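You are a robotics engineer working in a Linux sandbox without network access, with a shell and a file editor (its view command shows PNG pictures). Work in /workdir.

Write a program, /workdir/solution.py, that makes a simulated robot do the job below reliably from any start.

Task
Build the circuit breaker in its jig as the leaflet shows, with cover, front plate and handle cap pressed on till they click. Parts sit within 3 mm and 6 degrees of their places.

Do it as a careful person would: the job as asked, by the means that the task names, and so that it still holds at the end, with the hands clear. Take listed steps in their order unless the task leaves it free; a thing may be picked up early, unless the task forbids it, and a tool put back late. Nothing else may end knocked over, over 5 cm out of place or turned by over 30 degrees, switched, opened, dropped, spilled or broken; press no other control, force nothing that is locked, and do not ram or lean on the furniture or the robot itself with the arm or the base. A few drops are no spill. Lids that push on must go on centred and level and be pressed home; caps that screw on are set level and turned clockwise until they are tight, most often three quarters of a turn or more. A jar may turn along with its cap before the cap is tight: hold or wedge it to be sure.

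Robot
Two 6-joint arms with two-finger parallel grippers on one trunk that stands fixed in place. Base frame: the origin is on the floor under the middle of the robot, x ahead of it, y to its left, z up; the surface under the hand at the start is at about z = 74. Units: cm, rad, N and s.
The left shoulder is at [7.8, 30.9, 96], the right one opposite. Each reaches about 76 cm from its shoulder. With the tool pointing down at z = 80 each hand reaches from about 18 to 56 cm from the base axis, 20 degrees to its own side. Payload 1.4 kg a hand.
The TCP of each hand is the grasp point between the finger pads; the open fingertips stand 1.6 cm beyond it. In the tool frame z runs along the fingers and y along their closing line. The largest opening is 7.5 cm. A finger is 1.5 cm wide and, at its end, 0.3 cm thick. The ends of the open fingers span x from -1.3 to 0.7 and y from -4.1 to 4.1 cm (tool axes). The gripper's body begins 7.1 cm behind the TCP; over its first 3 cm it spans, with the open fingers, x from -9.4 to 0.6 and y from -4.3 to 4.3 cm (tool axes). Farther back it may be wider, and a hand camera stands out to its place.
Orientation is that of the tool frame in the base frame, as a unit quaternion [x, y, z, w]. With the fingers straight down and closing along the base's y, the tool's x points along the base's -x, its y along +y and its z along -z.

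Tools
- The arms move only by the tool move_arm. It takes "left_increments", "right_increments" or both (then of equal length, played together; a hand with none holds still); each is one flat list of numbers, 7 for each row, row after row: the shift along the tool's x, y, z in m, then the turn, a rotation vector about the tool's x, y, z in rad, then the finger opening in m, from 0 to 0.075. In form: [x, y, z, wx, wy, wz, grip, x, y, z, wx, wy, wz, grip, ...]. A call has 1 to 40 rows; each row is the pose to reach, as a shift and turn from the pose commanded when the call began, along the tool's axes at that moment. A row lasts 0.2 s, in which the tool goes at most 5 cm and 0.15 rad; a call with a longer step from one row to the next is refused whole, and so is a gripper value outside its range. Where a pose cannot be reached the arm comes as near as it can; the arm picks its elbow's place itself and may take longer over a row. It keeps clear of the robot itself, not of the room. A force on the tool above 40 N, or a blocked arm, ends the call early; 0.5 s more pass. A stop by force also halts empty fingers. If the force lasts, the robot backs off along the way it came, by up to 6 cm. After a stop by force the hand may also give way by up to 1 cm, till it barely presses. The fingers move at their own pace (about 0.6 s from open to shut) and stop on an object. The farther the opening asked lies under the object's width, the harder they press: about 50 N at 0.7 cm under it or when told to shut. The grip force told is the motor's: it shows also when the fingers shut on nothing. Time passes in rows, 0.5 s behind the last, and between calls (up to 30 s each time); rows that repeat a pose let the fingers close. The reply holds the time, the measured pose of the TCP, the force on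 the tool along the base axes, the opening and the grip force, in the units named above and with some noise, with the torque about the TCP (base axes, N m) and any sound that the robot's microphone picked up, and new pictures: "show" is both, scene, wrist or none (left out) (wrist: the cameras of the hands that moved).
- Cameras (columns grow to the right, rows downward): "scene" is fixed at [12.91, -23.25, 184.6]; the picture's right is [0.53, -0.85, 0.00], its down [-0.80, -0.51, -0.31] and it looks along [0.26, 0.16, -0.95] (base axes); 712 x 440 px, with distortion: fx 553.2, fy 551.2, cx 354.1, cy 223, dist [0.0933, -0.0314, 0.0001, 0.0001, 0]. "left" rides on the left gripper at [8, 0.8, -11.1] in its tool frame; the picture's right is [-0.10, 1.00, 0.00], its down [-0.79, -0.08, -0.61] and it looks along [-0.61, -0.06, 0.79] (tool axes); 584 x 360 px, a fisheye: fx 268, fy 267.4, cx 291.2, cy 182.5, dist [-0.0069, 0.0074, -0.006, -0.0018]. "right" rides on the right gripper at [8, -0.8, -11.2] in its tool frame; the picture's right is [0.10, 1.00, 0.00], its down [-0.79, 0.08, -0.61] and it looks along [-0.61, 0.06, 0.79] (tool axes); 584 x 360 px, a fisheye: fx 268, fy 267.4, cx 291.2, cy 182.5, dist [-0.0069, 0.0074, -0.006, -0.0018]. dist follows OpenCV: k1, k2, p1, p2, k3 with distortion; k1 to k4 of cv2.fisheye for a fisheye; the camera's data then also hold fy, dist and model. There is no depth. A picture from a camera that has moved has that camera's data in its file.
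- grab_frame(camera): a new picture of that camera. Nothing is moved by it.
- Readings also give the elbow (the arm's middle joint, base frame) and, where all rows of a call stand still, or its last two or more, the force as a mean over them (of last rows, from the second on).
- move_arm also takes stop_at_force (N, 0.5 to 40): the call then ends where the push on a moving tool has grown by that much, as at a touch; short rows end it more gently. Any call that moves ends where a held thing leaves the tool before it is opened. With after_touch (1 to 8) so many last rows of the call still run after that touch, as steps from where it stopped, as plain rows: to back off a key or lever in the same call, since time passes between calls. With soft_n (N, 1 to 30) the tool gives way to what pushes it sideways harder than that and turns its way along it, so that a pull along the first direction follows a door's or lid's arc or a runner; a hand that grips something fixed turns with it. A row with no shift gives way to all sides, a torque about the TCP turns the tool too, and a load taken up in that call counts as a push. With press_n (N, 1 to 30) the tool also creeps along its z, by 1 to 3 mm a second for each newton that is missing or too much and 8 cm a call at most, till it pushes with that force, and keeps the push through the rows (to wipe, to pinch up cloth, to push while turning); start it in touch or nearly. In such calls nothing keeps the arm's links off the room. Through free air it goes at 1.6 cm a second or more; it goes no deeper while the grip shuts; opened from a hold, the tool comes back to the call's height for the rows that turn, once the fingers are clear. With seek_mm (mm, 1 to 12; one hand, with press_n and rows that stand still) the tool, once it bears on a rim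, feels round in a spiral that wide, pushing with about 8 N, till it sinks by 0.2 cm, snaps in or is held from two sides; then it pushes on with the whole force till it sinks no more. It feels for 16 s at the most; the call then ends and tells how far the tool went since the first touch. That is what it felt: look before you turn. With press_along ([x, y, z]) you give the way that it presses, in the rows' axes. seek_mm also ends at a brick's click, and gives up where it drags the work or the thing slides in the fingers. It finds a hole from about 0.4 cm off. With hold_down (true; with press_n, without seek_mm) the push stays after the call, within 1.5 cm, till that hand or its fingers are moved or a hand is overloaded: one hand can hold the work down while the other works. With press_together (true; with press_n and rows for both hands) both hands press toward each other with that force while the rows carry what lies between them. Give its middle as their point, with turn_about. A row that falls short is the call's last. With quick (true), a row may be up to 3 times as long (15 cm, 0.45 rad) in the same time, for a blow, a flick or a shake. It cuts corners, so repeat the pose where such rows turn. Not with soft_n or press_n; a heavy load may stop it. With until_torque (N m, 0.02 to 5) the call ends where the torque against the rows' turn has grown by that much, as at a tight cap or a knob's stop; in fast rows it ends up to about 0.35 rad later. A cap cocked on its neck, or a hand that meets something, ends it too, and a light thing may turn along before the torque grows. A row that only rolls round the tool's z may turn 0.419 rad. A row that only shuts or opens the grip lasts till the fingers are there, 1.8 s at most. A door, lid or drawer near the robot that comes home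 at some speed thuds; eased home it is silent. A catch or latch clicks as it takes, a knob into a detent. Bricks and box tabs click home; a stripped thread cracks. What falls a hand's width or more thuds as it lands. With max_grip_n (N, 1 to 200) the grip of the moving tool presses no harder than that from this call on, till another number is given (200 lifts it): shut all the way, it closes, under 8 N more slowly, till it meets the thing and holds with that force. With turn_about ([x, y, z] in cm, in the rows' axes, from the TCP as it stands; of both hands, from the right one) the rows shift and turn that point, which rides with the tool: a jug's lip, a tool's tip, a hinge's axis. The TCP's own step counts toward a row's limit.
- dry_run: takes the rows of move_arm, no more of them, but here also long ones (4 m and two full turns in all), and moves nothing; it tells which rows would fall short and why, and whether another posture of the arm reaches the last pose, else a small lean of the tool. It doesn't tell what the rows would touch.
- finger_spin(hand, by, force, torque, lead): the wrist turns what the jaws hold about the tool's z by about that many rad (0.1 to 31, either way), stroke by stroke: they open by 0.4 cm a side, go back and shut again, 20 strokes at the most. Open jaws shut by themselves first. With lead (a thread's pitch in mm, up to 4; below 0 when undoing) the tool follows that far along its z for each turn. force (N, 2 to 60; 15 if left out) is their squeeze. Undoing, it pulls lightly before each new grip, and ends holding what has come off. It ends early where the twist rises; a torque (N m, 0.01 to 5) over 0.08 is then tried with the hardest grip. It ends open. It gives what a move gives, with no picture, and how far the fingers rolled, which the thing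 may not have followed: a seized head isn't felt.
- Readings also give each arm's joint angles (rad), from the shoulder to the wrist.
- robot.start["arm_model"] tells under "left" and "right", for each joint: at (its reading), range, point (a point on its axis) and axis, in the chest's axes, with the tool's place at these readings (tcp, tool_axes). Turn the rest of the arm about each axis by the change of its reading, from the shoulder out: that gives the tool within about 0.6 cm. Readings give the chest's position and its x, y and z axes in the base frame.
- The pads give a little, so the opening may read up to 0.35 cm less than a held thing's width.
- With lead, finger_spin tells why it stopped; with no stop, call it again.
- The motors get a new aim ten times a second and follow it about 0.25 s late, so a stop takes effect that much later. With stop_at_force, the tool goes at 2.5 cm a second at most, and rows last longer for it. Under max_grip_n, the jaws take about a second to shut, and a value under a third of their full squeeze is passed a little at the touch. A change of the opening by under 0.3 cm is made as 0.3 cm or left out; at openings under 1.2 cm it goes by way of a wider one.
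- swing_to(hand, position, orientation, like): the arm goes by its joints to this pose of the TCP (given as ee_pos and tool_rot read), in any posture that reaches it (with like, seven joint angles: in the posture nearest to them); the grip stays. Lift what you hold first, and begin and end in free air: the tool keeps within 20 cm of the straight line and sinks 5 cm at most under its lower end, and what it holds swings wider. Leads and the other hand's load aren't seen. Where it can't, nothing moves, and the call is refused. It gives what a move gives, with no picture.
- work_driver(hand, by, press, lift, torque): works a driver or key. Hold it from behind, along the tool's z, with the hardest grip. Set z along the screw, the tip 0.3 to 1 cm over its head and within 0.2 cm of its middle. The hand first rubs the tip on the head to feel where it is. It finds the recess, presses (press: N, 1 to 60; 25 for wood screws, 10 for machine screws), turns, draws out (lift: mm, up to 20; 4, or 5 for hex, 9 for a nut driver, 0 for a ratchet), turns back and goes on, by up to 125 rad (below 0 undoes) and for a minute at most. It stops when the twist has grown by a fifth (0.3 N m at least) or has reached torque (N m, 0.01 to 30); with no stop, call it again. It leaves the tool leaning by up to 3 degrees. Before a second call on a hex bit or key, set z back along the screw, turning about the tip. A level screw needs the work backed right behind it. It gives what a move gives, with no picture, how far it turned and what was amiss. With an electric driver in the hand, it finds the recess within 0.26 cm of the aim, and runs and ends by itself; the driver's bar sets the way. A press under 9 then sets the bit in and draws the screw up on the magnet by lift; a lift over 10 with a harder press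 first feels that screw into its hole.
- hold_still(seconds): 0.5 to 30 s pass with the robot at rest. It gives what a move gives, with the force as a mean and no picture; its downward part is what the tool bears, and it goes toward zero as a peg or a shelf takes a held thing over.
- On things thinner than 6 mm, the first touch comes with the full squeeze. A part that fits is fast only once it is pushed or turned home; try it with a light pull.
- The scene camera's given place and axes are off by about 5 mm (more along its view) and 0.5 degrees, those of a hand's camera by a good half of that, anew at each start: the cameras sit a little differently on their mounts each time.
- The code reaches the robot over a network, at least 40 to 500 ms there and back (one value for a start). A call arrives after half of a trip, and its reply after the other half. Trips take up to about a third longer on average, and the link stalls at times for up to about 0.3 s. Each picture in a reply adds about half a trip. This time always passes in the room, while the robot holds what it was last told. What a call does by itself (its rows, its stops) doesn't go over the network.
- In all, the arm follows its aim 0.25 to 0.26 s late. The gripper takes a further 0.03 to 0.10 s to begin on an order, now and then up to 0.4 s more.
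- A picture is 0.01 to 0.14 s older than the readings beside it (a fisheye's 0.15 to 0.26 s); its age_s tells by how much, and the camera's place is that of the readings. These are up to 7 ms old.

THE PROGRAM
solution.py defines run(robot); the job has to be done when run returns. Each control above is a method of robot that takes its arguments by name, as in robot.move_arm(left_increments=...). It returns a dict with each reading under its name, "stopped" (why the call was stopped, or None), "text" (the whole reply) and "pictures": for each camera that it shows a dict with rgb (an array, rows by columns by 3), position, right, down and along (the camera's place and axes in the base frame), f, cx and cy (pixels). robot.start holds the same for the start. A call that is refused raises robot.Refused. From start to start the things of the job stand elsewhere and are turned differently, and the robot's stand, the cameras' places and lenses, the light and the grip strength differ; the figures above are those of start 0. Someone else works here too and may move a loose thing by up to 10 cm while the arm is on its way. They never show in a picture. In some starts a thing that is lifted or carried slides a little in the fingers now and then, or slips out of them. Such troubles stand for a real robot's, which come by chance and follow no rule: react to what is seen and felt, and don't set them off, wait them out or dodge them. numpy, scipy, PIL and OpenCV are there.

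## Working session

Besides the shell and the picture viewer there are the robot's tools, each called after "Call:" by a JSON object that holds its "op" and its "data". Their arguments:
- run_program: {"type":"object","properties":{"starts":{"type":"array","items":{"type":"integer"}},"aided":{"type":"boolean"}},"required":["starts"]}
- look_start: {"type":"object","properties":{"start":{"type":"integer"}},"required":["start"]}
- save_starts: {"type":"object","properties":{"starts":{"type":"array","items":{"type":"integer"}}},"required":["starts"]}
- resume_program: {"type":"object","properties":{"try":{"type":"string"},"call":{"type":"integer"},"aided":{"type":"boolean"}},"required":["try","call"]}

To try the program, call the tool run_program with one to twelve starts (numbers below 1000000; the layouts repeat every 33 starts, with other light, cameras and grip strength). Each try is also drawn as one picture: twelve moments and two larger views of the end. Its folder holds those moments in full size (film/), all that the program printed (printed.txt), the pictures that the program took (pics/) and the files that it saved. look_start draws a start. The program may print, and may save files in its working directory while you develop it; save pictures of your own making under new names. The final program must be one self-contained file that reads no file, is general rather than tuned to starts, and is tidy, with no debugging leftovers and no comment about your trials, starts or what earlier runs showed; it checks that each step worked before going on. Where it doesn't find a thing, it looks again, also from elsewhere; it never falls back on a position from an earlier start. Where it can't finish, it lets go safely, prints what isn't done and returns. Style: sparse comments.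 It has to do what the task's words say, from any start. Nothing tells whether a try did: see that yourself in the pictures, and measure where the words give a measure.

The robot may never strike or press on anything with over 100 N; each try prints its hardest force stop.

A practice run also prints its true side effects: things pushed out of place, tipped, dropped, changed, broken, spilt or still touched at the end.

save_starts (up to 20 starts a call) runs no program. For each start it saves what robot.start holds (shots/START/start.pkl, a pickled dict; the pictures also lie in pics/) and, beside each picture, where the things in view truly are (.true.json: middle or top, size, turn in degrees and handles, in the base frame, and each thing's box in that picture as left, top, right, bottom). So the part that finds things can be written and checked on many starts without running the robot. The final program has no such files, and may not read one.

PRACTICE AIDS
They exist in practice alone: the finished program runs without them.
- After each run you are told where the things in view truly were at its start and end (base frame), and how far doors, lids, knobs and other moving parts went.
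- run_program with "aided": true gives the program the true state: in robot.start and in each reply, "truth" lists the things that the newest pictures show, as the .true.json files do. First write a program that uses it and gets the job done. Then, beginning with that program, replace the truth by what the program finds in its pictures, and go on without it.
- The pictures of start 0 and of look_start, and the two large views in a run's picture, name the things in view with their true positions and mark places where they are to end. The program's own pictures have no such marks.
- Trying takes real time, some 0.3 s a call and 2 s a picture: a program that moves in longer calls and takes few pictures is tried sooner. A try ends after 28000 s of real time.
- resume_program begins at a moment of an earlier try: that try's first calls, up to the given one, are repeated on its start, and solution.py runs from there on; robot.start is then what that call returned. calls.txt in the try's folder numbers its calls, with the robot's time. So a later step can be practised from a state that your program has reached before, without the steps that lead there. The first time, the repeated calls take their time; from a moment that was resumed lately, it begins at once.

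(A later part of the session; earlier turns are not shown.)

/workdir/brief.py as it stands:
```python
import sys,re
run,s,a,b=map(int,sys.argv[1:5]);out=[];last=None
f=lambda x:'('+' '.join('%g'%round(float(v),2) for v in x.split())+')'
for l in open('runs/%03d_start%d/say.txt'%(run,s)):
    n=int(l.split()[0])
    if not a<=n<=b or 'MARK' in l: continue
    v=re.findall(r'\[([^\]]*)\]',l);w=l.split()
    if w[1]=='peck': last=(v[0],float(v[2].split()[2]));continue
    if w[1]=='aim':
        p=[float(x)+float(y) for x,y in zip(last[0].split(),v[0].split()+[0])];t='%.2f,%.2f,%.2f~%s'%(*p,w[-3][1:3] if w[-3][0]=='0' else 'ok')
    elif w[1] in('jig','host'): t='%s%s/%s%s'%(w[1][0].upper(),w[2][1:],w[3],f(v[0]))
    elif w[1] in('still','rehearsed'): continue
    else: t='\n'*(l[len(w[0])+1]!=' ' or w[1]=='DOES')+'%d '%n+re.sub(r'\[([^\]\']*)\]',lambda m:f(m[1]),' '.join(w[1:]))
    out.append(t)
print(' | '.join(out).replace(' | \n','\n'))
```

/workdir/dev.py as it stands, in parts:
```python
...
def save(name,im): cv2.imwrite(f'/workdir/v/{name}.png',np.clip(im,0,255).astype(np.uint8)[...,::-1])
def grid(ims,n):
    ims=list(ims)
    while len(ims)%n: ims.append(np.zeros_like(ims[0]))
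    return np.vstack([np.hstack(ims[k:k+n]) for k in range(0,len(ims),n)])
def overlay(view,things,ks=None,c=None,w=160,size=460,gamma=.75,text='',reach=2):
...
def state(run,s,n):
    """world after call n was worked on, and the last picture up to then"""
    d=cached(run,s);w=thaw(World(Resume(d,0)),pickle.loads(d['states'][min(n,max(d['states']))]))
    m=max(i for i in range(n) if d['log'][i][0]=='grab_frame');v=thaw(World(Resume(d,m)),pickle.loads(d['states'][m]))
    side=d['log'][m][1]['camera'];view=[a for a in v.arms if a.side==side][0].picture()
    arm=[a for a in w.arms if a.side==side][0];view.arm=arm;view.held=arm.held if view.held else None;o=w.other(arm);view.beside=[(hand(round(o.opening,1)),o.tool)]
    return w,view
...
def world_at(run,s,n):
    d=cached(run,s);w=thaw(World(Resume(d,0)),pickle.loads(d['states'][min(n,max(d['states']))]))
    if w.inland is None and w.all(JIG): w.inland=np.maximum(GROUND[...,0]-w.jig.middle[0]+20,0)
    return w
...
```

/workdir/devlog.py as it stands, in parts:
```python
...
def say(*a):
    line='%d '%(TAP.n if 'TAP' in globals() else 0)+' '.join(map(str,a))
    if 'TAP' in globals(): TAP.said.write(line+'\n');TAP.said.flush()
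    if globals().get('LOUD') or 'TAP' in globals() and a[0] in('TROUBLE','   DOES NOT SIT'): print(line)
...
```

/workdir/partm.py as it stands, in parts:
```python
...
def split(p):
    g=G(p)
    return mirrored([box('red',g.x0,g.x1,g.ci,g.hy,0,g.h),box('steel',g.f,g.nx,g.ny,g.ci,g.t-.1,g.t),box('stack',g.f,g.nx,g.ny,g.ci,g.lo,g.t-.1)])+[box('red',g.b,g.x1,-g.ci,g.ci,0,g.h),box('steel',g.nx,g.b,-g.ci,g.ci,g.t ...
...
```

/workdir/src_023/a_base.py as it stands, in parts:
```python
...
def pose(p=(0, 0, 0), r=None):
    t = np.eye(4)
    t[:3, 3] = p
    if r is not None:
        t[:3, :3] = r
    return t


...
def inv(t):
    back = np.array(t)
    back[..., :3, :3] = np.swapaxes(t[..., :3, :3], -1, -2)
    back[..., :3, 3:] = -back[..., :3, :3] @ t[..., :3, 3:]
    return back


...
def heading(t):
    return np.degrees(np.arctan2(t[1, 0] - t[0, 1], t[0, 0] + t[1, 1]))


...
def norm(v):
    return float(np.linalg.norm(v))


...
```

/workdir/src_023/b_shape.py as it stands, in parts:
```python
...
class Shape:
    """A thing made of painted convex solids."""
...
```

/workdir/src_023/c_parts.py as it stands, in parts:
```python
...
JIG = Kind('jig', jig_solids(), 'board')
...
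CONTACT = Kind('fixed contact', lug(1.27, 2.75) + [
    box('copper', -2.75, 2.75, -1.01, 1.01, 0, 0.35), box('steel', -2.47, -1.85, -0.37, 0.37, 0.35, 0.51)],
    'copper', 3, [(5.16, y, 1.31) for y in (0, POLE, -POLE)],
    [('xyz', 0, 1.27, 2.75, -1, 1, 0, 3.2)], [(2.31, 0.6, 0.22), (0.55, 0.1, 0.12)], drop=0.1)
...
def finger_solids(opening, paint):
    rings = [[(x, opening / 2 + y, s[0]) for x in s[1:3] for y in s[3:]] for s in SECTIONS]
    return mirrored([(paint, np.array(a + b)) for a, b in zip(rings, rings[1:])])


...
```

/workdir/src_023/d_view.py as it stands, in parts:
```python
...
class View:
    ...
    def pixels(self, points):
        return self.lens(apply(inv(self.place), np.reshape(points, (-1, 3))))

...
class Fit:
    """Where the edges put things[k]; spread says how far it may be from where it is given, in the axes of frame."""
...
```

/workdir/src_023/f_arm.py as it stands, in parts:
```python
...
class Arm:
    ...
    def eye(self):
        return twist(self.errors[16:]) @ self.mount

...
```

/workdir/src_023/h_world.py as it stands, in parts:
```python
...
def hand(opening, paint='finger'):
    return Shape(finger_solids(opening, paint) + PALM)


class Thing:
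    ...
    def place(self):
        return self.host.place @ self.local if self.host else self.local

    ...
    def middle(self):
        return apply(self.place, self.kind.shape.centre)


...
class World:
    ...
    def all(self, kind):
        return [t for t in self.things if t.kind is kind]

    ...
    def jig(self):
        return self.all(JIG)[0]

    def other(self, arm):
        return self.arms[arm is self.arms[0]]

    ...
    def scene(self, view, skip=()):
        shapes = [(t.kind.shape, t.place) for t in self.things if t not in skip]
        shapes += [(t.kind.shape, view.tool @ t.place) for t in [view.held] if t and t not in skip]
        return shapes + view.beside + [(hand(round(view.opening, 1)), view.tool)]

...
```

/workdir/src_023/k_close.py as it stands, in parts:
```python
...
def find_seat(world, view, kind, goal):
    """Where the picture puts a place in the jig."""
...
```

View /workdir/v/a.png

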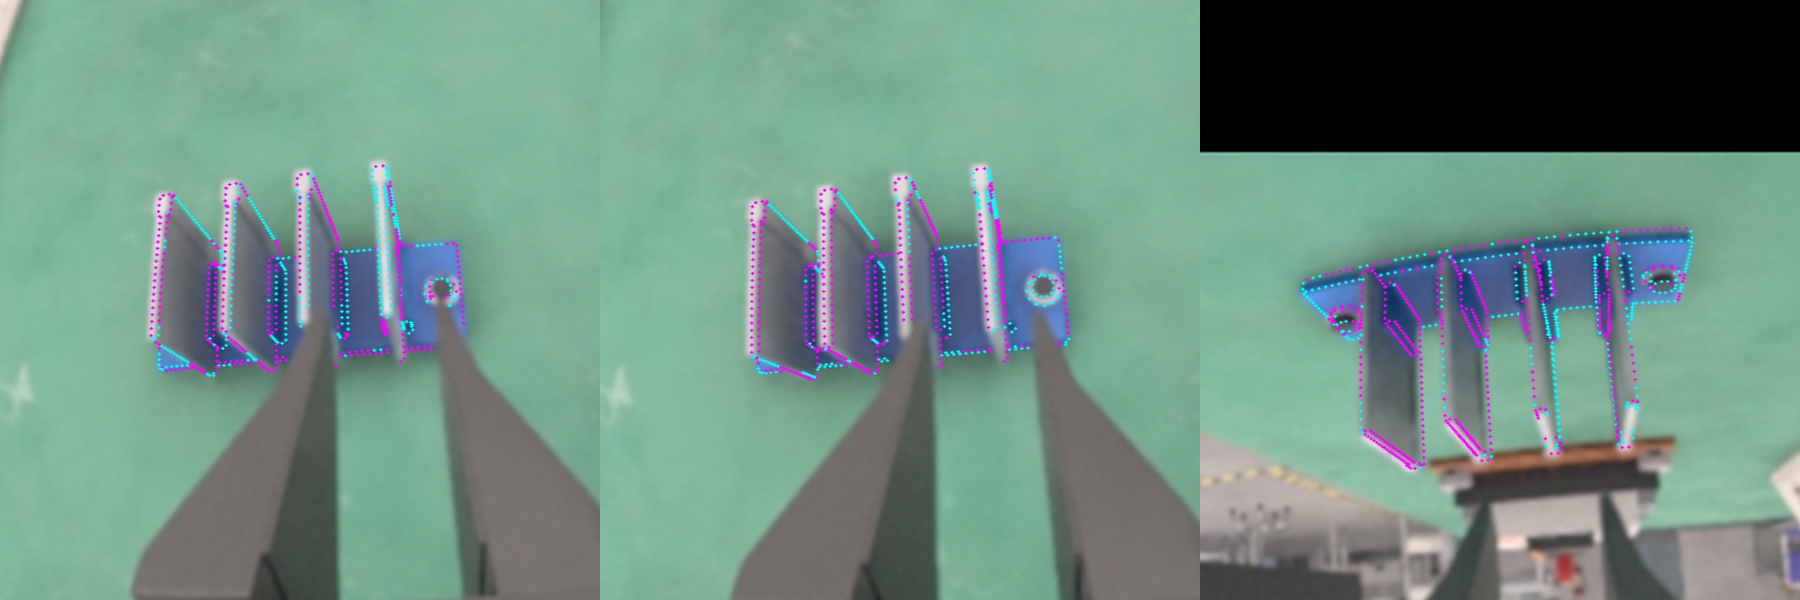

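```bash
cd /workdir && python3 brief.py 23 27 470 560 | cut -c1-2300; echo; python3 brief.py 23 35 100 135 | cut -c1-1200; python3 brief.py 23 35 180 300 | cut -c1-2200
```

```text
J.69/89(0.91 0.21 -0.39) | J.83/615(-0.01 0.09 0.05) | 472 side 0.57 (0.19 0 -0.26) (0 1.5 0) | 0.14,-0.11,2.17~.0 | J.84/615(0.01 0.1 0.05) | 475 side 0.66 (0.6 0 0.01) (0 -1 0) | 0.12,-0.14,2.17~.0 | J.83/614(0.01 0.1 0.04) | 478 side 0.60 (0.05 0 -0.05) (0 0 0) | 0.14,-0.18,2.19~.0 | J.58/84(0.9 -0.07 -0.36) | J.84/612(0.01 0.1 0.04) | 482 side 0.61 (0.39 0 -0.41) (0 1.5 0) | 0.14,-0.29,2.79~.0 | J.84/612(-0.01 0.07 0.05) | 485 side 0.61 (0.05 0 -0.1) (0 -0.5 0) | 0.05,-0.11,2.57~.0 | J.84/609(-0 0.06 0.05) | 488 side 0.61 (0.1 0 -0.1) (0 2 0) | 0.05,-0.20,2.80~.0 | J.52/109(-0.79 0.2 0.36) | J.83/608(0.01 0.06 0.05) | 492 side 0.62 (-0.72 0 0.37) (0 -2.5 0) | 0.04,-0.00,2.33~.0 | J.84/602(0.03 0.03 0.03) | 495 side 0.59 (-0.05 0 0.1) (0 1 0) | -0.06,0.01,2.42~.0 | J.85/601(0.02 0.02 0.03) | 498 side 0.64 (-0.11 0 -0.09) (0 4 0) | 0.11,-0.21,2.73~.0 | J.43/76(-0.12 -0.02 0.01) | J.84/600(0.02 0.01 0.03) | 502 side 0.64 (0.1 0 0) (0 -2 0) | 0.03,-0.10,2.62~.0 | J.84/600(0.02 0.01 0.03) | 505 side 0.65 (0.05 0 -0.1) (0 1 0) | 0.01,-0.05,2.69~.0 | J.84/600(0.02 0 0.03) | 508 side 0.65 (0.1 0 -0.1) (0 0.5 0) | 0.01,-0.07,2.77~.0 | J.40/78(-0.08 0.03 0.03) | J.84/599(0.03 -0.02 0.04) | 512 side 0.62 (0.05 0 -0.15) (0 -1.5 0) | 0.01,-0.02,2.79~.0 | J.85/600(0.03 0.01 0.04) | 515 side 0.63 (0.1 0 -0.1) (0 0.5 0) | -0.04,-0.24,2.70~.0 | J.85/599(0.03 0.01 0.04) | 518 side 0.66 (0.1 0 -0.05) (0 0.5 0) | -0.04,-0.23,2.62~.0 | J.20/60(-0.03 0.02 -0.03) | J.85/600(0.04 -0 0.04) | 522 side 0.62 (0.11 0 -0.25) (0 -1.5 0) | -0.09,-0.22,2.79~.0 | J.84/600(0.03 -0.01 0.05) | 525 side 0.63 (0.15 0 0.06) (0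 -2 0) | -0.13,-0.01,2.54~.0 | J.84/599(0.04 -0.01 0.04) | 528 side 0.62 (0.05 0 -0.15) (0 -1.5 0) | -0.13,-0.16,2.61~.0 | J.22/58(-0.08 -0.01 -0) | J.84/599(0.04 -0.01 0.05) | 532 side 0.64 (0.1 0 -0.2) (0 1 0) | -0.03,-0.08,2.75~.0 | J.85/598(0.04 -0.01 0.04) | 535 side 0.64 (0.15 0 -0.15) (0 0 0) | 0.08,-0.06,2.74~.0 | J.85/598(0.04 -0.02 0.04) | 538 side 0.62 (0.1 0 -0.1) (0 -2 0) | -0.03,-0.07,2.72~.0 | J.41/81(-0.18 -0.09 0.05) | J.85/598(0.04 -0.02 0.05) | 542 side 0.64 (0.09 0 -0.15) (0 2 0) | -0.08,-0.07,2.65~.0 | J.85/597(0.06 -0.02 0.04) | 545 side 0.63 (0.05 0 -0.15) (0 0.5 0) | 0.01,-0.05,2.83~.0
546 TROUBLE the phase barrier does not go in
546 phase barrier (10.03 1.7 1.31) phas (48 25) Ly40/40=5.7 | J.87/191(-0.2 -0 0.04) | J.84/611(0.03 0.07 0.08) | 554 side 0.62 (0 0 -0.05) (0 -1 0) | 0.05,-0.09,-0.17~.9 | 557 end (-0.14 -0.09 -0.13)

J.62/796(0.02 -0.24 -0.05) | 0.25,0.12,0.50~.0 | 0.13,0.03,0.49~.3 | 0.20,0.00,0.49~.2 | J.66/799(-0.01 -0.26 -0.01) | -0.02,0.02,0.49~.4 | 0.08,0.05,0.47~.5 | 116 end (0.08 -0.21 0.45) | J.69/797(0.05 -0.19 0.06) | 120 sits 0.81 127 | 120 off (-0.33 -0.02 0.41) (0.2 6.02 0.31) misfit 41.3 | J.75/939(0.09 -0.17 -0.1) | 123 sits 0.78 129 | 123 off (-0.3 0.01 0.35) (0.43 5.22 -0.02) misfit 43.3 | J.72/1151(0.18 -0.05 -0.1) | 125 sits 0.88 70 | 125 off (-0.39 0 0.43) (0.78 5.23 -0.07) misfit 85.8 | J.63/933(0.04 0.02 -0.11) | 127 sits 0.77 74 | 127 off (-0.39 -0.03 0.46) (0.36 4.91 0.29) misfit 101.6
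127 DOES NOT SIT | 130 at (-0.14 0.07 -0.07) (-0.01 -0.4 0.23) (-0.5 0.8 1.6) | 131 grip 1.89 of 2.00 | 132 held 0.80 (-0.07 -0.18 0.13) (0.1 0.22 -0.54) bias 0.19
132 TROUBLE the fixed contact does not sit right
180 down (-0.04 -0.01 0.01) (-0.3 1.1 4.7)
183 fixed contact (5.16 3.4 1.31) fixe (35 12) Ry35/35d0.1=5.8 | 187 sight 1.11+0.68 (-0.06 -0.09 0.46) 0.2 | 187 solved (0.01 0.01 -0.02) (0.01 0.03 0) | 188 at (-0.05 -0.02 -0.07) (0.17 -0.18 -0.07) (0.4 0.4 1) | 189 grip 1.93 of 2.00 | 190 held 0.83 (-0.09 0.03 -0.17) (-0.05 -0.19 0.26) bias 0.44 | J.74/737(0.02 -0.03 0.02) | 0.17,0.11,0.40~.2 | J.64/717(-0.02 -0.04 0.02) | 0.31,0.04,0.39~.1 | 0.17,0.06,0.49~.2 | 0.07,0.00,0.48~.3 | J.69/730(-0.07 -0.07 0.01) | 0.22,0.02,0.40~.3 | 0.35,0.11,0.40~.0 | 0.28,0.12,0.34~.2 | J.67/718(-0.04 -0.05 -0) | 0.31,0.10,0.39~.2 | 0.30,0.10,0.36~.2 | 0.33,0.09,0.44~.1 | J.67/720(-0.05 -0.06 0.01) | 0.32,0.07,0.39~.2 | 0.22,0.07,0.37~.4 | 0.33,0.07,0.42~.2 | J.67/721(-0.06 -0.06 0.01) | 0.68,0.56,2.23~.0 | 0.33,-0.01,0.42~.1 | 0.38,0.09,0.40~.0 | J.66/718(-0.09 -0.06 0.01) | 0.34,0.09,0.42~.1 | 0.32,0.08,0.41~.2 | 0.68,0.59,2.26~.0 | J.68/672(-0.06 -0.11 0) | 0.00,-0.01,0.40~.1 | 0.02,-0.03,0.43~.1 | 0.32,0.09,0.42~.2 | J.68/722(-0.05 -0.06 0.02) | 0.39,0.09,0.42~.0 | 0.32,0.17,0.42~.0
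269 TROUBLE the fixed contact does not go in | 273 down (-0.05 -0.04 0.12) (-1.5 -0.5 4.7)
276 fixed contact (5.16 3.4 1.31) fixe (44 10) Ry35/35d0.1=6.4 | 279 sight 0.99+0.72 (-0.38 -0.21 0.41) 0.3 | 279 solved (0.01 0.01 -0.01) (0.04 0.02 0) | 280 at (-0.21 0.06 -0.09) (-0.14 -0.13 0.11) (-0.1 -0.4 1.4) | 281 grip 1.93 of 2.00 | 282 held 0.82 (-0.08 0.03 -0.15) (-0.02 -0.17 -0.1) bias 0.37 | J.72/720(-0.02 -0.03 0.05) | 0.25,0.12,0.21~.4 | J.65/733(-0.05 0.04 -0.03) | 0.33,0.10,0.28~.1 | 0.31,0.12,0.27~.1 | 0.31,0.03,0.26~.2 | J.64/713(-0.04 -0.03 -0.02)
```

```bash
cd /workdir && cat src/h_world.py
```

```text
# ---------------------------------------------------------------- what stands where

ERRORS = np.r_[[0.05] * 6, [0.02] * 4, [1] * 3, [0.01] * 3, [0.04] * 3, [0.003] * 3]
STANDING = (0.3, 0.3, 0.12, 0.006, 0.006, 0.08)


@functools.lru_cache(40)
def hand(opening, paint='finger'):
    return Shape(finger_solids(opening, paint) + PALM)


class Thing:
    """A thing on the table, or one whose place is given in a host (the jig or the rack).

    sure: of its way round. home: whether it sits in its host as it should; None while that is not known.
    """

    home = True

    def __init__(self, kind, local, host=None, sure=False):
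        self.kind, self.local, self.seat, self.host, self.sure = kind, local, local, host, sure or kind.twins is None

    @property
    def place(self):
        return self.host.place @ self.local if self.host else self.local

    @property
    def middle(self):
        return apply(self.place, self.kind.shape.centre)


class Sighting:
    """A thing's place as one picture gives it, with the weight that this has for the calibration."""

    def __init__(self, view, thing, fit):
        self.arm, self.q, self.thing, self.back = view.arm, view.q, thing, inv(fit.place) @ view.place
        self.back[:3, 3] += (self.back[:3, 3] - fit.focus) * SWELL.get(thing.kind, 0)
        blur = np.linalg.inv(fit.info + np.diag([1, 1, 1, 25, 25, 25]))
        self.pull = blur @ fit.pull
        tool = adjoint(inv(fit.place) @ view.tool) * np.r_[[0.05] * 3, [0.002] * 3]
        size = thing.kind.shape.radius
        depth = np.r_[self.back[:3, 3] * max(0.03 / size, 0.011 * (thing.kind in SWELL)), 0, 0, 0]
        own = np.diag(np.r_[[0.02] * 3, [0.03 / size] * 3] ** 2)
        self.white = np.linalg.cholesky(np.linalg.inv(blur + tool @ tool.T + np.outer(depth, depth) + own)).T


def nudged(places, step):
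    moved = shifted(places, (step[0], step[1], 0))
    moved[..., :3, :3] = rot(EZ * step[2]) @ places[..., :3, :3]
    return moved


class World:
    """The things on the table and the errors of the arms, both worked out from the hands' pictures."""

    def __init__(self, robot):
        self.arms = [Arm(robot, 'left'), Arm(robot, 'right')]
        self.things, self.sightings, self.doubts, self.inland = [], [], [], None

    def all(self, kind):
        return [t for t in self.things if t.kind is kind]

    @property
    def jig(self):
        return self.all(JIG)[0]

    def other(self, arm):
        return self.arms[arm is self.arms[0]]

    def nearest_arms(self, point):
        return sorted(self.arms, key=lambda arm: norm(point - arm.chain.base))

    def loose(self):
        return [t for t in self.things if t.kind in ORDER and not t.host]

    def occupant(self, kind, seat):
        middle = apply(self.jig.place @ seat, kind.shape.centre)
        return next((t for t in self.all(kind) if t.host is self.jig and t.home and norm(t.middle - middle) < 1), None)

    def scene(self, view, skip=()):
        shapes = [(t.kind.shape, t.place) for t in self.things if t not in skip]
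        shapes += [(t.kind.shape, view.tool @ t.place) for t in [view.held] if t and t not in skip]
        return shapes + view.beside + [(hand(round(view.opening, 1)), view.tool)]

    def case(self, view):
        """The scene with the jig first, and the cover as a piece of it once that is on."""
        covers = [t for t in self.all(COVER) if t.host and t.home]
        return [(CLOSED if covers else JIG.shape, self.jig.place)] + self.scene(view, [self.jig, *covers])

    def relief(self, skip=()):
        return Relief([(STAND if t.kind is LEAFLET else t.kind.shape, t.place, 0.1 if t.kind is JIG or t.host else 0.3)
                       for t in self.things if t not in skip])

    def fit(self, view, thing, spread=STANDING, reaches=(4, 3, 2, 2), guess=None):
        shapes = [(thing.kind.shape, thing.place)] + self.scene(view, [thing])
        return Fit(view, shapes, 0, spread, reaches, guess=guess)

    def move(self, thing, place):
        """Gives a thing a new place; its sightings so far keep the old one."""
        old = Thing(thing.kind, thing.place)
        for sighting in self.sightings:
            if sighting.thing is thing:
                sighting.thing = old
        thing.local = inv(thing.host.place) @ place if thing.host else place

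    def solve(self, rounds=2):
        things = list({id(s.thing): s.thing for s in self.sightings}.values())
        size = 44 + 3 * len(things)
        stiff = np.r_[1 / ERRORS ** 2, 1 / ERRORS ** 2, np.full(size - 44, 0.01)]
        for _ in range(rounds):
            a, b = np.diag(stiff), -stiff * np.r_[self.arms[0].errors, self.arms[1].errors, np.zeros(size - 44)]
            for first, arm in zip((0, 22), self.arms):
                mine = [s for s in self.sightings if s.arm is arm]
                if not mine:
                    continue
                q, back, pull, white, places = map(np.array, zip(*[(s.q, s.back, s.pull, s.white, s.thing.place) for s in mine]))
                loads, columns = arm.chain.loads(q), 44 + 3 * np.array([things.index(s.thing) for s in mine])

                def misses(errors, at):
                    eyes = arm.true(q, errors, loads) @ twist(errors[16:]) @ arm.mount
                    return np.einsum('nij,nj->ni', white, untwist(back @ inv(eyes) @ at) - pull)

                miss, slope = misses(arm.errors, places), np.zeros((len(mine), 6, size))
                for i, step in enumerate(np.eye(22) * 1e-5):
                    slope[:, :, first + i] = (misses(arm.errors + step, places) - miss) * 1e5
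                for i, step in enumerate(np.eye(3) * 1e-5):
                    slope[np.arange(len(mine)), :, columns + i] = (misses(arm.errors, nudged(places, step)) - miss) * 1e5
                weight = (1 + (miss ** 2).sum(1) / 12) ** -0.5
                slope, miss = (slope * weight[:, None, None]).reshape(-1, size), (miss * weight[:, None]).ravel()
                a, b = a + slope.T @ slope, b - slope.T @ miss
            step = np.linalg.solve(a, b)
            for first, arm in zip((0, 22), self.arms):
                arm.errors = arm.errors + step[first:first + 22]
            for thing, move in zip(things, step[44:].reshape(-1, 3)):
                thing.local = nudged(thing.local, move)

    # ------------------------------------------------------------ moving about

    def travel(self, arm, goal, grip=None, speed=4.0):
        self.park(self.other(arm))
        self.drive(arm, goal, grip, speed)

    def drive(self, arm, goal, grip=None, speed=4.0):
        for _ in range(3):
            path = route(arm, goal, self.relief())
            arm.follow(path, speed, grip)
            if min(norm((arm.tool - t)[:3, 3]) for t in (goal, arm.true(path[-1]))) < 2.5:
                return
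        raise OutOfReach('the %s hand does not get where it should' % arm.side, goal[:3, 3])

    def park(self, arm):
        outward = 60 * np.sign(arm.chain.base[1])
        if abs(np.degrees(arm.q[0]) - outward) > 10:
            self.drive(arm, shifted(turn(EZ, outward) @ shifted(DOWN, (30, 0, 0)), (*arm.chain.base[:2], 98)))

    def viewpoint(self, arm, target, far, roll=0, lean=0, bearing=0):
        """A pose from which the hand's camera has a clear sight of the target."""
        relief, (x, y, _) = self.relief(), target - arm.chain.base
        for back, more in itertools.product((0, 5, 10), (0, 10, -10, 20, -20, 30, 40)):
            t = turn(EZ, np.degrees(np.arctan2(y, x)) + bearing) @ turn(EY, -lean - more) @ DOWN @ turn(EZ, roll)
            t = shifted(t, target - apply(t, arm.mount[:3, 3] + (far + back) * np.array([-0.31, 0, 0.95])))
            if arm.room(t) > 0.1 and relief.air(arm, t) > 2.5:
                return t

    def look(self, arm, target, far, roll=0, lean=0, bearing=0):
        goal = self.viewpoint(arm, np.array(target, float), far, roll, lean, bearing)
        if goal is None:
            return []
        self.park(self.other(arm))
        with contextlib.suppress(OutOfReach):
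            self.drive(arm, goal)
        if not arm.held and arm.grip < 4 and self.relief().gap(arm.tool, OPEN) > 1:
            arm.set_grip(OPEN)
        return [arm.picture()]
```

```bash
cd /workdir && grep -n -A3 "^SWELL" src/c_parts.py; sed -n 114,122p dev.py; cat > t40.py <<'E'
import dev;dev.LOUD=False
from dev import *
import re,sys
for s in (27,29,30,35,39,41,43,44,49,55,58,65):
    last='';held=''
    for l in open(f'runs/023_start{s}/say.txt'):
        if re.match(r'\d+ [a-z ]+ \[',l) and '=' in l: last=l.strip()
        if '   held ' in l: held=l.split('held')[1].strip()
        if re.match(r'\d+    side \d',l) and 'barrier' not in last:
            n=int(l.split()[0])
            w,v=state(23,s,n)
            arm=w.other(v.arm)
            if not arm.held: print('no held',s,n); continue
            v.beside=[(hand(round(arm.opening,1)),arm.tool)]
            jf=find_seat(w,v,JIG,np.eye(4))
            corr=jf@inv(w.jig.place)
            tool=corr@arm.tool
            sh=Shape(finger_solids(round(arm.opening,1),'finger'))
            hid=[(arm.held.kind.shape,tool@arm.held.place)]+[x for x in w.scene(v) if x[0] is not v.beside[0][0]]
            f=Fit(v,[(sh,tool)]+hid,0,(0.4,0.05,0.3,0.003,0.003,0.003),(8,6,4,3,2,2),pose(tool[:3,3]))
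            print(s,n,last.split('] ')[0].split()[1][:5],last.split()[-1],'held',held.split('] [')[0]+']','|',l.split('side')[1].split('] [')[0].strip()+']','| fingers %.2f %d'%(f.score,f.seen),np.round((f.place-tool)[:3,3],2))
E
python3 t40.py 2>&1 | tail -50
```

```text
133:SWELL = dict(zip(ORDER + [RACK], np.array([22, 11, -14, 14, 9, 14, 0, -6, 2, 23, 10, 10]) / 1000))  # how much larger each shows
134-
135-SECTIONS = np.array([(-6.1, 0.48, -6.92, 0.34, 2.48), (-4.73, 0.51, -5.78, 0.26, 2.44),  # z, both x, both y of a finger
136-                     (-0.61, 0.59, -2.34, 0.02, 0.66), (1.63, 0.63, -0.47, 0, 0.31)])
def world_at(run,s,n):
    d=cached(run,s);w=thaw(World(Resume(d,0)),pickle.loads(d['states'][min(n,max(d['states']))]))
    if w.inland is None and w.all(JIG): w.inland=np.maximum(GROUND[...,0]-w.jig.middle[0]+20,0)
    return w
def sidepic(run,s,n,width=150,size=460):
    w,v=state(run,s,n);a=w.other(v.arm)
    if a.held: sh=[(BARRIER.shape,a.tool@a.held.place)]
    else: sh=[(BARRIER.shape,w.things[-1].place)];w.things.pop()
    return overlay(v,sh+w.scene(v),[0],None,width,size,text='%d:%d'%(s,n))
29 189 split Ly30/30d0.0=2.6 held 0.81 [-0.06 -0.03 -0.31] | 0.49 [-0.33  0.    0.01] | fingers 0.00 0 [0. 0. 0.]
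29 278 trip Ry35/35d0.5=4.7 held 0.65 [-0.43 -0.    0.46] | 0.57 [-0.56 -0.    0.07] | fingers 0.00 0 [0. 0. 0.]
35 383 split Ry30/30d0.0=2.1 held 0.77 [ 0.02  0.03 -0.19] | 0.87 [-0.13  0.   -0.02] | fingers 0.00 0 [0. 0. 0.]
41 194 trip Ry30/30d0.0=2.1 held 0.56 [ 0.   -0.01  0.02] | 0.50 [ 0.12  0.   -0.05] | fingers 0.00 0 [0. 0. 0.]
41 286 toggl Ly20/20d0.0=1.7 held 0.62 [ 0.   -0.03 -0.01] | 0.51 [-0.    0.    0.01] | fingers 0.00 0 [0. 0. 0.]
43 257 trip Ry30/30d0.7=4.1 held 0.69 [-0.21  0.02 -0.06] | 0.67 [ 0.05 -0.    0.1] | fingers 0.00 0 [0. 0. 0.]
44 182 split Ry30/30d0.0=2.1 held 0.74 [-0.08  0.01 -0.1 ] | 0.65 [-0.06 -0.    0.] | fingers 0.00 0 [0. 0. 0.]
55 162 split Ly40/40=3.6 held 0.76 [-0.14 -0.   -0.3 ] | 0.65 [-0.35 -0.   -0.08] | fingers 0.00 0 [0. 0. 0.]
55 182 split Ly35/35d1.0=5.8 held 0.75 [-0.14 -0.01  0.01] | 0.90 [-0.33  0.    0.01] | fingers 0.00 0 [0. 0. 0.]
65 83 fixed Ry45/45d0.2=8.0 held 0.80 [-0.11 -0.   -0.32] | 0.69 [-0.39 -0.    0.13] | fingers 0.00 0 [ 0. -0.  0.]
65 103 fixed Ry40/40d0.2=8.3 held 0.80 [-0.03 -0.02 -0.3 ] | 0.74 [-0.22 -0.    0.07] | fingers 0.00 0 [0. 0. 0.]
65 123 fixed Ry45/45d0.2=8.6 held 0.80 [-0.05 -0.01 -0.36] | 0.57 [-0.33 -0.    0.09] | fingers 0.00 0 [0. 0. 0.]
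65 201 fixed Ry45/45d0.2=9.2 held 0.77 [-0.06  0.02 -0.24] | 0.60 [-0.21 -0.    0.13] | fingers 0.00 0 [ 0. -0.  0.]
65 221 fixed Ry40/40d0.2=9.6 held 0.88 [-0.07 -0.   -0.24] | 0.63 [-0.11 -0.    0.03] | fingers 0.00 0 [0. 0. 0.]
```

```bash
cd /workdir && cat src/d_view.py | sed -n 40,189p; grep -n -A12 "^def finger_solids" src/c_parts.py; sed -n 1,14p src/c_parts.py | cut -c1-160; grep -n -B1 -A12 "^PAINT" src/b_shape.py | cut -c1-170
```

```text
        return np.c_[d * (np.sin(a) / r)[:, None], np.cos(a)] @ self.place[:3, :3].T

    def inside(self, uv, margin=4):
        h, w = self.rgb.shape[:2]
        ok = (uv > margin).all(-1) & (uv[..., 0] < w - 1 - margin) & (uv[..., 1] < h - 1 - margin)
        return ok & (np.linalg.norm(uv - self.middle, axis=-1) < 282 - margin) if self.fisheye else ok

    def sample(self, uv, image=None):
        uv = uv.astype(np.float32)
        image = self.rgb if image is None else image
        return cv2.remap(image, uv[..., 0], uv[..., 1], cv2.INTER_LINEAR, borderMode=cv2.BORDER_REPLICATE)


class Outline:
    """The edges of one of the things that a view should show, and the change of colour across them."""

    def __init__(self, view, things, k):
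        shape, t = things[k]
        self.view, eye = view, view.place[:3, 3]
        facing = np.r_[shape.planes[:, :3] @ apply(inv(t), eye) + shape.planes[:, 3] > 0, True]
        i = np.flatnonzero(facing[shape.sides].any(1))
        points = apply(t, shape.marks[i])
        uv = view.pixels(points)
        along = (view.pixels(points + shape.tangents[i] @ t[:3, :3].T * 0.01) - uv) * 100
        length = np.linalg.norm(along, axis=1)
        far = np.linalg.norm(points - eye, axis=1)
        scale = view.focal[0] / far
        ok = view.inside(uv) & (length > 0.3 * scale)
        i, uv, far, length, along = i[ok], uv[ok], far[ok], length[ok], along[ok]
        across = along[:, ::-1] * (1, -1) / length[:, None]
        ok = cast(things, eye, view.rays(uv))[0] > far - 0.06
        i, uv, far, length, across = i[ok], uv[ok], far[ok], length[ok], across[ok]
        met = [cast(things, eye, view.rays(uv + across * s)) for s in (-1.3, 1.3, -3.5, 3.5)]
        change = tone(*met[1][1:3]) - tone(*met[0][1:3])
        contrast = np.linalg.norm(change, axis=1)
        shiny = np.isin(met[0][1], METALS) | np.isin(met[1][1], METALS) | (met[0][1] == met[1][1])
        shiny &= far < 16  # near the hand, its shadow and its mirror image may turn a contrast round
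        ok = (contrast > 30) & ((met[0][3] == k) | (met[1][3] == k))
        for depth, paint, _, _ in met:
            ok &= (paint != FINGER) | (depth > far)
        self.index, self.across, self.shiny = i[ok], across[ok], shiny[ok]
        self.marks, self.contrast = shape.marks[self.index], contrast[ok]
        self.change = change[ok] / contrast[ok, None]
        self.weight = np.minimum(length[ok] / 12, 1)

    def measure(self, t, reach):
        """Offsets of the seen edges in pixels, their weights, and how they vary with a twist of the thing."""
        view, n = self.view, self.across
        if not len(n):
            return np.zeros(0), np.zeros(0), np.zeros((0, 6))
        local = inv(view.place) @ t
        p = apply(local, self.marks)
        uv = view.lens(p)
        s = np.arange(-reach - 1.5, reach + 1.6, 0.5)
        line = uv[:, None] + n[:, None] * s[:, None]
        along = n[:, None, ::-1] * (1.2, -1.2)
        profile = (view.sample(line) + view.sample(line + along) + view.sample(line - along)) / 3
        slope = profile[:, 4:] - profile[:, :-4]
        match, strength = (slope * self.change[:, None]).sum(2), np.linalg.norm(slope, axis=2) + 1e-6
        match = np.maximum(match * np.clip(match / strength, 0, 1) ** 2, 0.7 * strength * self.shiny[:, None])
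        mid, s = match[:, 1:-1], s[3:-3]
        peak = (mid >= match[:, :-2]) & (mid > match[:, 2:])
        fit = np.minimum(mid / self.contrast[:, None], 0.55) * np.exp(-0.5 * (s / reach) ** 2) * peak
        j, each = fit.argmax(1), np.arange(len(n))
        a, b, c = match[each, j], match[each, j + 1], match[each, j + 2]
        offset = s[j] + 0.25 * (a - c) / np.minimum(a - 2 * b + c, -1e-6)
        found = (fit[each, j] > 0.08) & (b > 9)
        weight = found * self.weight * np.clip(b / 35, 0, 1) ** 2
        grad = np.stack([((view.lens(p + local[:3, k] * 0.01) - uv) * n).sum(1) * 100 for k in range(3)], 1)
        return np.where(found, offset, 0), weight, np.c_[grad, np.cross(self.marks, grad)]


class Fit:
    """Where the edges put things[k]; spread says how far it may be from where it is given, in the axes of frame."""

    def __init__(self, view, things, k, spread, reaches, frame=None, guess=None):
        things, (shape, prior) = list(things), things[k]
        frame = pose(prior[:3, 3]) if frame is None else frame
        stiff = adjoint(inv(frame) @ prior) / np.array(spread)[:, None]
        stiff, t = stiff.T @ stiff, prior if guess is None else guess
        for n, reach in enumerate(reaches):
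            if n % 2 == 0:
                things[k] = shape, t
                outline = Outline(view, things, k)
            offset, weight, slope = outline.measure(t, reach)
            step, away = np.zeros(6), untwist(inv(prior) @ t)
            for tolerance in (0.6, 0.6, 0.3, 0.3, 0.3, 0.3):
                w = weight / (1 + ((offset - slope @ step) / (reach * tolerance)) ** 2) ** 2 / (reach * 0.3) ** 2
                info = slope.T @ (w[:, None] * slope)
                step = np.linalg.solve(info + stiff, slope.T @ (w * offset) - stiff @ away)
            t = t @ twist(step)
        offset = offset - slope @ step
        self.place, self.info, self.pull = t, info, slope.T @ (w * offset)
        self.seen, self.focus = outline.weight.sum(), (w @ outline.marks + 1e-6 * shape.centre) / (w.sum() + 1e-6)
        self.score = ((np.abs(offset) < 1) * (weight > 0)) @ outline.weight / max(self.seen, 8)


def hues(rgb):
    r, g, b = np.moveaxis(np.maximum(rgb, 0) + 12, -1, 0)
    return np.stack([(r - g) / (r + g + b) * 0.7, (2 * b - r - g) / (r + g + b) * 0.4, np.log(r + g + b)], -1)


HUES = hues(TONES)


def misfit(seen, paint, side):
    hue = HUES[paint, side]
    strength = norm(hue[:2])
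    u, v = hue[:2] / max(strength, 1e-6) if strength else (1, 0)
    white = np.array([(u, v, 0), (-v, u, 0), (0, 0, 1)]).T / (0.022 + 0.2 * strength, 0.022 + 0.06 * strength, 0.3)
    return np.log1p(np.minimum((((seen - hue) @ white) ** 2).sum(-1), 30) / 2)


def search(view, shape, poses, reach, hidden=(), cells=22):
    """Slides the shape's likeness over the picture. Gives (share explained, pose) for each pose, best first."""
    eye, centre = view.place[:3, 3], apply(poses[0], shape.centre)
    far = norm(centre - eye)
    ahead = (centre - eye) / far
    right = np.cross(ahead, view.place[:3, 1])
    right /= norm(right)
    axes = np.array([right, np.cross(ahead, right), ahead])
    cell = max(shape.radius / cells, far / view.focal[0])
    half, slack = int(shape.radius / cell) + 4, int(reach / cell) + 1
    u, v = np.meshgrid(*[np.arange(-half - slack, half + slack + 1) * cell] * 2)
    rays = np.stack([u, v, np.full_like(u, far)], -1) @ axes
    rays /= np.linalg.norm(rays, axis=2, keepdims=True)
    uv = view.pixels(eye + rays).reshape(*u.shape, 2)
    seen = hues(view.sample(uv))
    valid = view.inside(uv) & (cast(hidden, eye, rays.reshape(-1, 3))[0] > far).reshape(u.shape)
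    as_mat = np.minimum(misfit(seen, 0, 0), misfit(seen, 0, 1))
    other = np.minimum(as_mat, 1.6)
    gains, found, size, padded = {}, [], 2 * half + 1, [fft.next_fast_len(len(u), True)] * 2
    middle = rays[slack:-slack, slack:-slack].reshape(-1, 3)
    for t in poses:
        _, paint, normal, which = cast([(shape, t)], eye, middle)
        code = np.where(which == 0, paint * 2 + (normal[:, 2] < 0.5), -2).reshape(size, size)
        body = (code >= 0).astype(np.uint8)
        code[cv2.dilate(body, np.ones((5, 5), np.uint8)) > body] = -1
        codes = np.unique(code[code > -2])
        for c in set(codes) - set(gains):
            gain = other - misfit(seen, c // 2, c % 2) if c >= 0 else 0.4 - other / 2
            gains[c] = fft.rfft2((gain * valid).astype(np.float32), padded)
        masks = fft.rfft2((code == codes[:, None, None]).astype(np.float32), padded).conj()
        total = fft.irfft2(sum(gains[c] * mask for c, mask in zip(codes, masks)), padded)[:2 * slack + 1, :2 * slack + 1]
        row, col = np.unravel_index(total.argmax(), total.shape)
        ray = rays[row + half, col + half]
        swing = pose(eye) @ pose(r=rot(np.cross(ahead, ray))) @ pose(-eye)
        found.append((total[row, col] / max(body.sum(), 1), swing @ t))
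    return sorted(found, key=lambda f: -f[0])

143:def finger_solids(opening, paint):
144-    rings = [[(x, opening / 2 + y, s[0]) for x in s[1:3] for y in s[3:]] for s in SECTIONS]
145-    return mirrored([(paint, np.array(a + b)) for a, b in zip(rings, rings[1:])])
146-
147-
148-PALM = [box('finger', -9.4, 0.8, -5, 5, -10, -6.1), box('finger', -7.6, -1.2, -3.2, 3.2, -26, -10)]


# ---------------------------------------------------------------- the kit
# Parts are given as they stand in the breaker: x away from the robot, y to the left, z from their foot.

TABLE, POLE = 74.0, 3.4
SLOTS = (-3.9, -1.3, 1.3, 3.9)
POLES = [(0, k * POLE, 0) for k in (-1, 0, 1)]


def bolt(x, y, z):
    return [peg('steel', (x, y, z), 0.67, 0.08, sides=12), peg('hole', (x, y, z), 0.48, 0.54, sides=6)]


3-
4:PAINT = {  # colour of an upper face and of a side face, with the mat as it is given here
5-    'mat': ((100, 160, 130), (65, 104, 85)), 'board': ((150, 88, 63), (84, 55, 38)),
6-    'black': ((62, 59, 60), (27, 26, 26)), 'hole': ((52, 50, 51), (30, 29, 28)),
7-    'steel': ((218, 210, 213), (108, 116, 108)), 'copper': ((224, 129, 74), (85, 63, 32)),
8-    'red': ((232, 74, 70), (121, 34, 27)), 'brown': ((155, 97, 70), (97, 56, 30)),
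9-    'cream': ((243, 230, 210), (132, 125, 100)), 'white': ((250, 240, 243), (134, 134, 128)),
10-    'orange': ((270, 146, 86), (150, 85, 40)), 'blue': ((105, 143, 222), (19, 66, 124)),
11-    'navy': ((51, 93, 170), (12, 40, 88)), 'yellow': ((258, 220, 78), (140, 118, 22)),
12-    'grey': ((165, 162, 165), (78, 83, 91)), 'mirror': ((185, 182, 183), (83, 107, 94)),
13-    'slate': ((80, 76, 78), (37, 34, 31)), 'brass': ((163, 140, 76), (95, 97, 43)),
14-    'stack': ((110, 112, 114), (62, 62, 60)), 'paper': ((230, 214, 203), (200, 188, 176)),
15-    'finger': ((55, 55, 55), (50, 52, 51)),
16-}
17:PAINTS = list(PAINT)
18-TONES = np.array(list(PAINT.values()), np.float32)
19-FINGER, METALS = PAINTS.index('finger'), [PAINTS.index(paint) for paint in ('steel', 'mirror', 'brass')]
20-
21-
22-def box(paint, x0, x1, y0, y1, z0, z1):
23-    return paint, np.array(list(itertools.product((x0, x1), (y0, y1), (z0, z1))), float)
24-
25-
26-def patch(paint, x0, x1, y0, y1, z):
27-    return box(paint, x0, x1, y0, y1, z - 0.01, z + 0.01)
28-
29-
```

```bash
cd /workdir && sed -i "s/finger_solids(round(arm.opening,1),'finger')/finger_solids(round(arm.opening,1),'black')/" t40.py && python3 t40.py 2>&1 | tail -50
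```

```text
29 189 split Ly30/30d0.0=2.6 held 0.81 [-0.06 -0.03 -0.31] | 0.49 [-0.33  0.    0.01] | fingers 0.39 128 [ 0.1   0.   -0.26]
29 278 trip Ry35/35d0.5=4.7 held 0.65 [-0.43 -0.    0.46] | 0.57 [-0.56 -0.    0.07] | fingers 0.50 115 [ 0.21  0.   -0.41]
35 383 split Ry30/30d0.0=2.1 held 0.77 [ 0.02  0.03 -0.19] | 0.87 [-0.13  0.   -0.02] | fingers 0.56 106 [ 0.11  0.   -0.33]
41 194 trip Ry30/30d0.0=2.1 held 0.56 [ 0.   -0.01  0.02] | 0.50 [ 0.12  0.   -0.05] | fingers 0.38 126 [-0.05 -0.   -0.33]
41 286 toggl Ly20/20d0.0=1.7 held 0.62 [ 0.   -0.03 -0.01] | 0.51 [-0.    0.    0.01] | fingers 0.56 168 [ 0.07 -0.   -0.51]
43 257 trip Ry30/30d0.7=4.1 held 0.69 [-0.21  0.02 -0.06] | 0.67 [ 0.05 -0.    0.1] | fingers 0.41 132 [ 0.23 -0.01 -0.07]
44 182 split Ry30/30d0.0=2.1 held 0.74 [-0.08  0.01 -0.1 ] | 0.65 [-0.06 -0.    0.] | fingers 0.83 60 [ 0.05  0.   -0.32]
55 162 split Ly40/40=3.6 held 0.76 [-0.14 -0.   -0.3 ] | 0.65 [-0.35 -0.   -0.08] | fingers 0.41 126 [ 0.19  0.   -0.46]
55 182 split Ly35/35d1.0=5.8 held 0.75 [-0.14 -0.01  0.01] | 0.90 [-0.33  0.    0.01] | fingers 0.88 63 [ 0.16 -0.   -0.41]
65 83 fixed Ry45/45d0.2=8.0 held 0.80 [-0.11 -0.   -0.32] | 0.69 [-0.39 -0.    0.13] | fingers 0.34 145 [ 0.13  0.   -0.33]
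65 103 fixed Ry40/40d0.2=8.3 held 0.80 [-0.03 -0.02 -0.3 ] | 0.74 [-0.22 -0.    0.07] | fingers 0.28 140 [ 0.33  0.   -0.58]
65 123 fixed Ry45/45d0.2=8.6 held 0.80 [-0.05 -0.01 -0.36] | 0.57 [-0.33 -0.    0.09] | fingers 0.41 146 [ 0.02  0.01 -0.4 ]
65 201 fixed Ry45/45d0.2=9.2 held 0.77 [-0.06  0.02 -0.24] | 0.60 [-0.21 -0.    0.13] | fingers 0.30 139 [ 0.12  0.   -0.23]
65 221 fixed Ry40/40d0.2=9.6 held 0.88 [-0.07 -0.   -0.24] | 0.63 [-0.11 -0.    0.03] | fingers 0.39 132 [ 0.42  0.   -0.69]
```

```bash
cd /workdir && ./py <<'E'
import dev;dev.LOUD=False
from dev import *
ims=[]
for s,n in ((65,83),(55,182),(29,278)):
    w,v=state(23,s,n)
    arm=w.other(v.arm)
    v.beside=[(hand(round(arm.opening,1)),arm.tool)]
    tool=find_seat(w,v,JIG,np.eye(4))@inv(w.jig.place)@arm.tool
    sh=Shape(finger_solids(round(arm.opening,1),'black'))
    c=v.pixels(tool[None,:3,3])[0]
    ims.append(overlay(v,[(sh,tool),(arm.held.kind.shape,tool@arm.held.place)],[0,1],c,110,600))
save('a',grid(ims,3))
E
```

```text
(no output)
```

View /workdir/v/a.png

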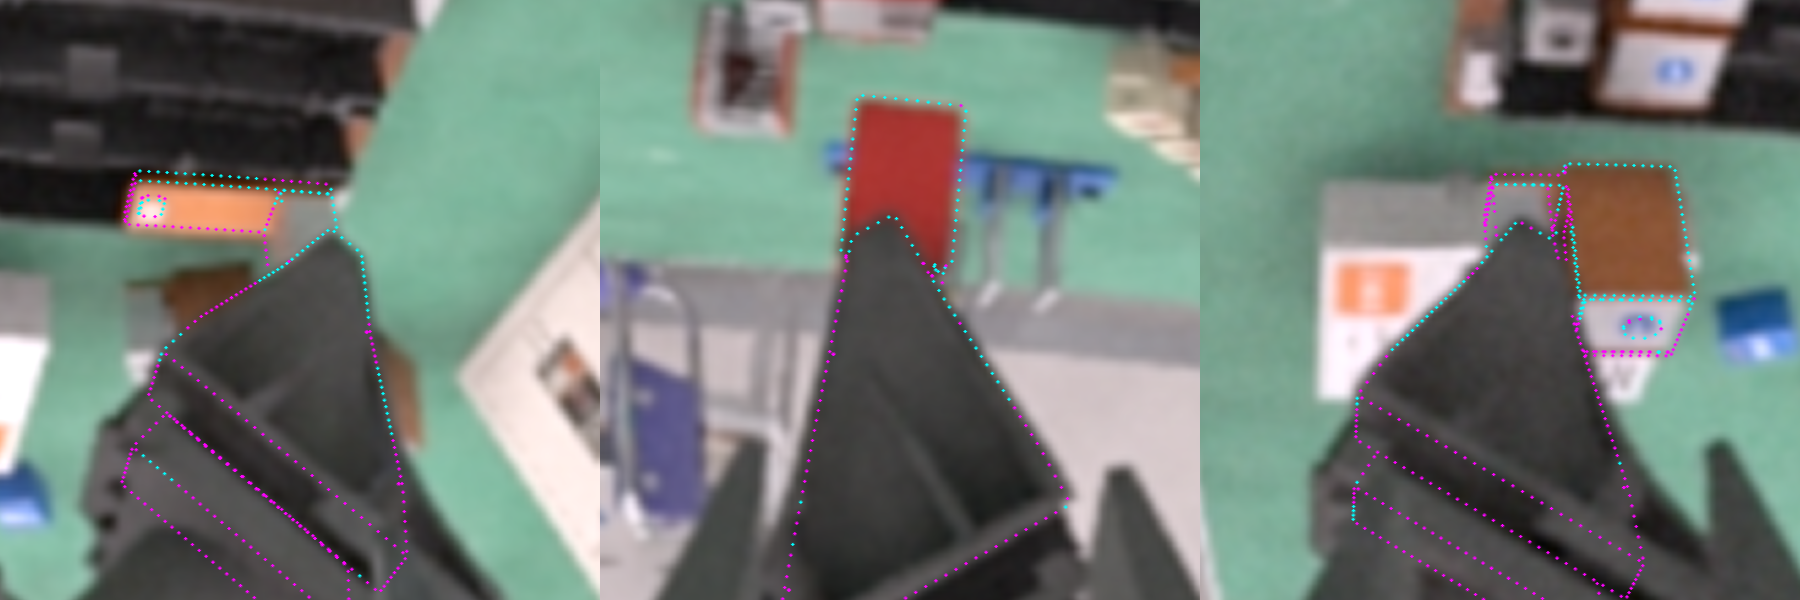

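```bash
cd /workdir && ./py <<'E'
import dev;dev.LOUD=False
from dev import *
ims=[]
for s,n in ((65,74),(65,94),(35,187)):
    w,v=state(23,s,n)
    w0=world_at(23,s,n-1)
    t=min(w0.all(CONTACT),key=lambda t:norm(t.middle-v.tool[:3,3]))
    t1=min(w.all(CONTACT),key=lambda t:norm(t.middle-v.tool[:3,3]))
    print(s,n,'eye',v.place[:3,3].round(1),'part',t.middle.round(2),t1.middle.round(2),'yaw',round(heading(t.place)),'q',v.q.round(2))
    ims.append(overlay(v,[(CONTACT.shape,t.place)]+w.scene(v,[t1]),[0],None,130,600))
save('a',grid(ims,3))
E
```

```text
65 74 eye [40.7 -3.1 84.2] part [43.86 11.02 75.66] [43.9  11.49 75.66] yaw 75 q [ 0.69 -0.76  1.26  0.45 -0.39 -0.41]
65 94 eye [29.2  6.6 85.6] part [41.28  0.17 75.66] [41.76 -0.02 75.66] yaw -30 q [ 0.84 -0.8   1.2   1.08  0.69  1.36]
35 187 eye [33.  -1.1 87.7] part [35.46 11.75 75.66] [35.49 12.08 75.66] yaw 75 q [ 0.88 -0.88  1.33  0.56 -0.26 -0.3 ]
```

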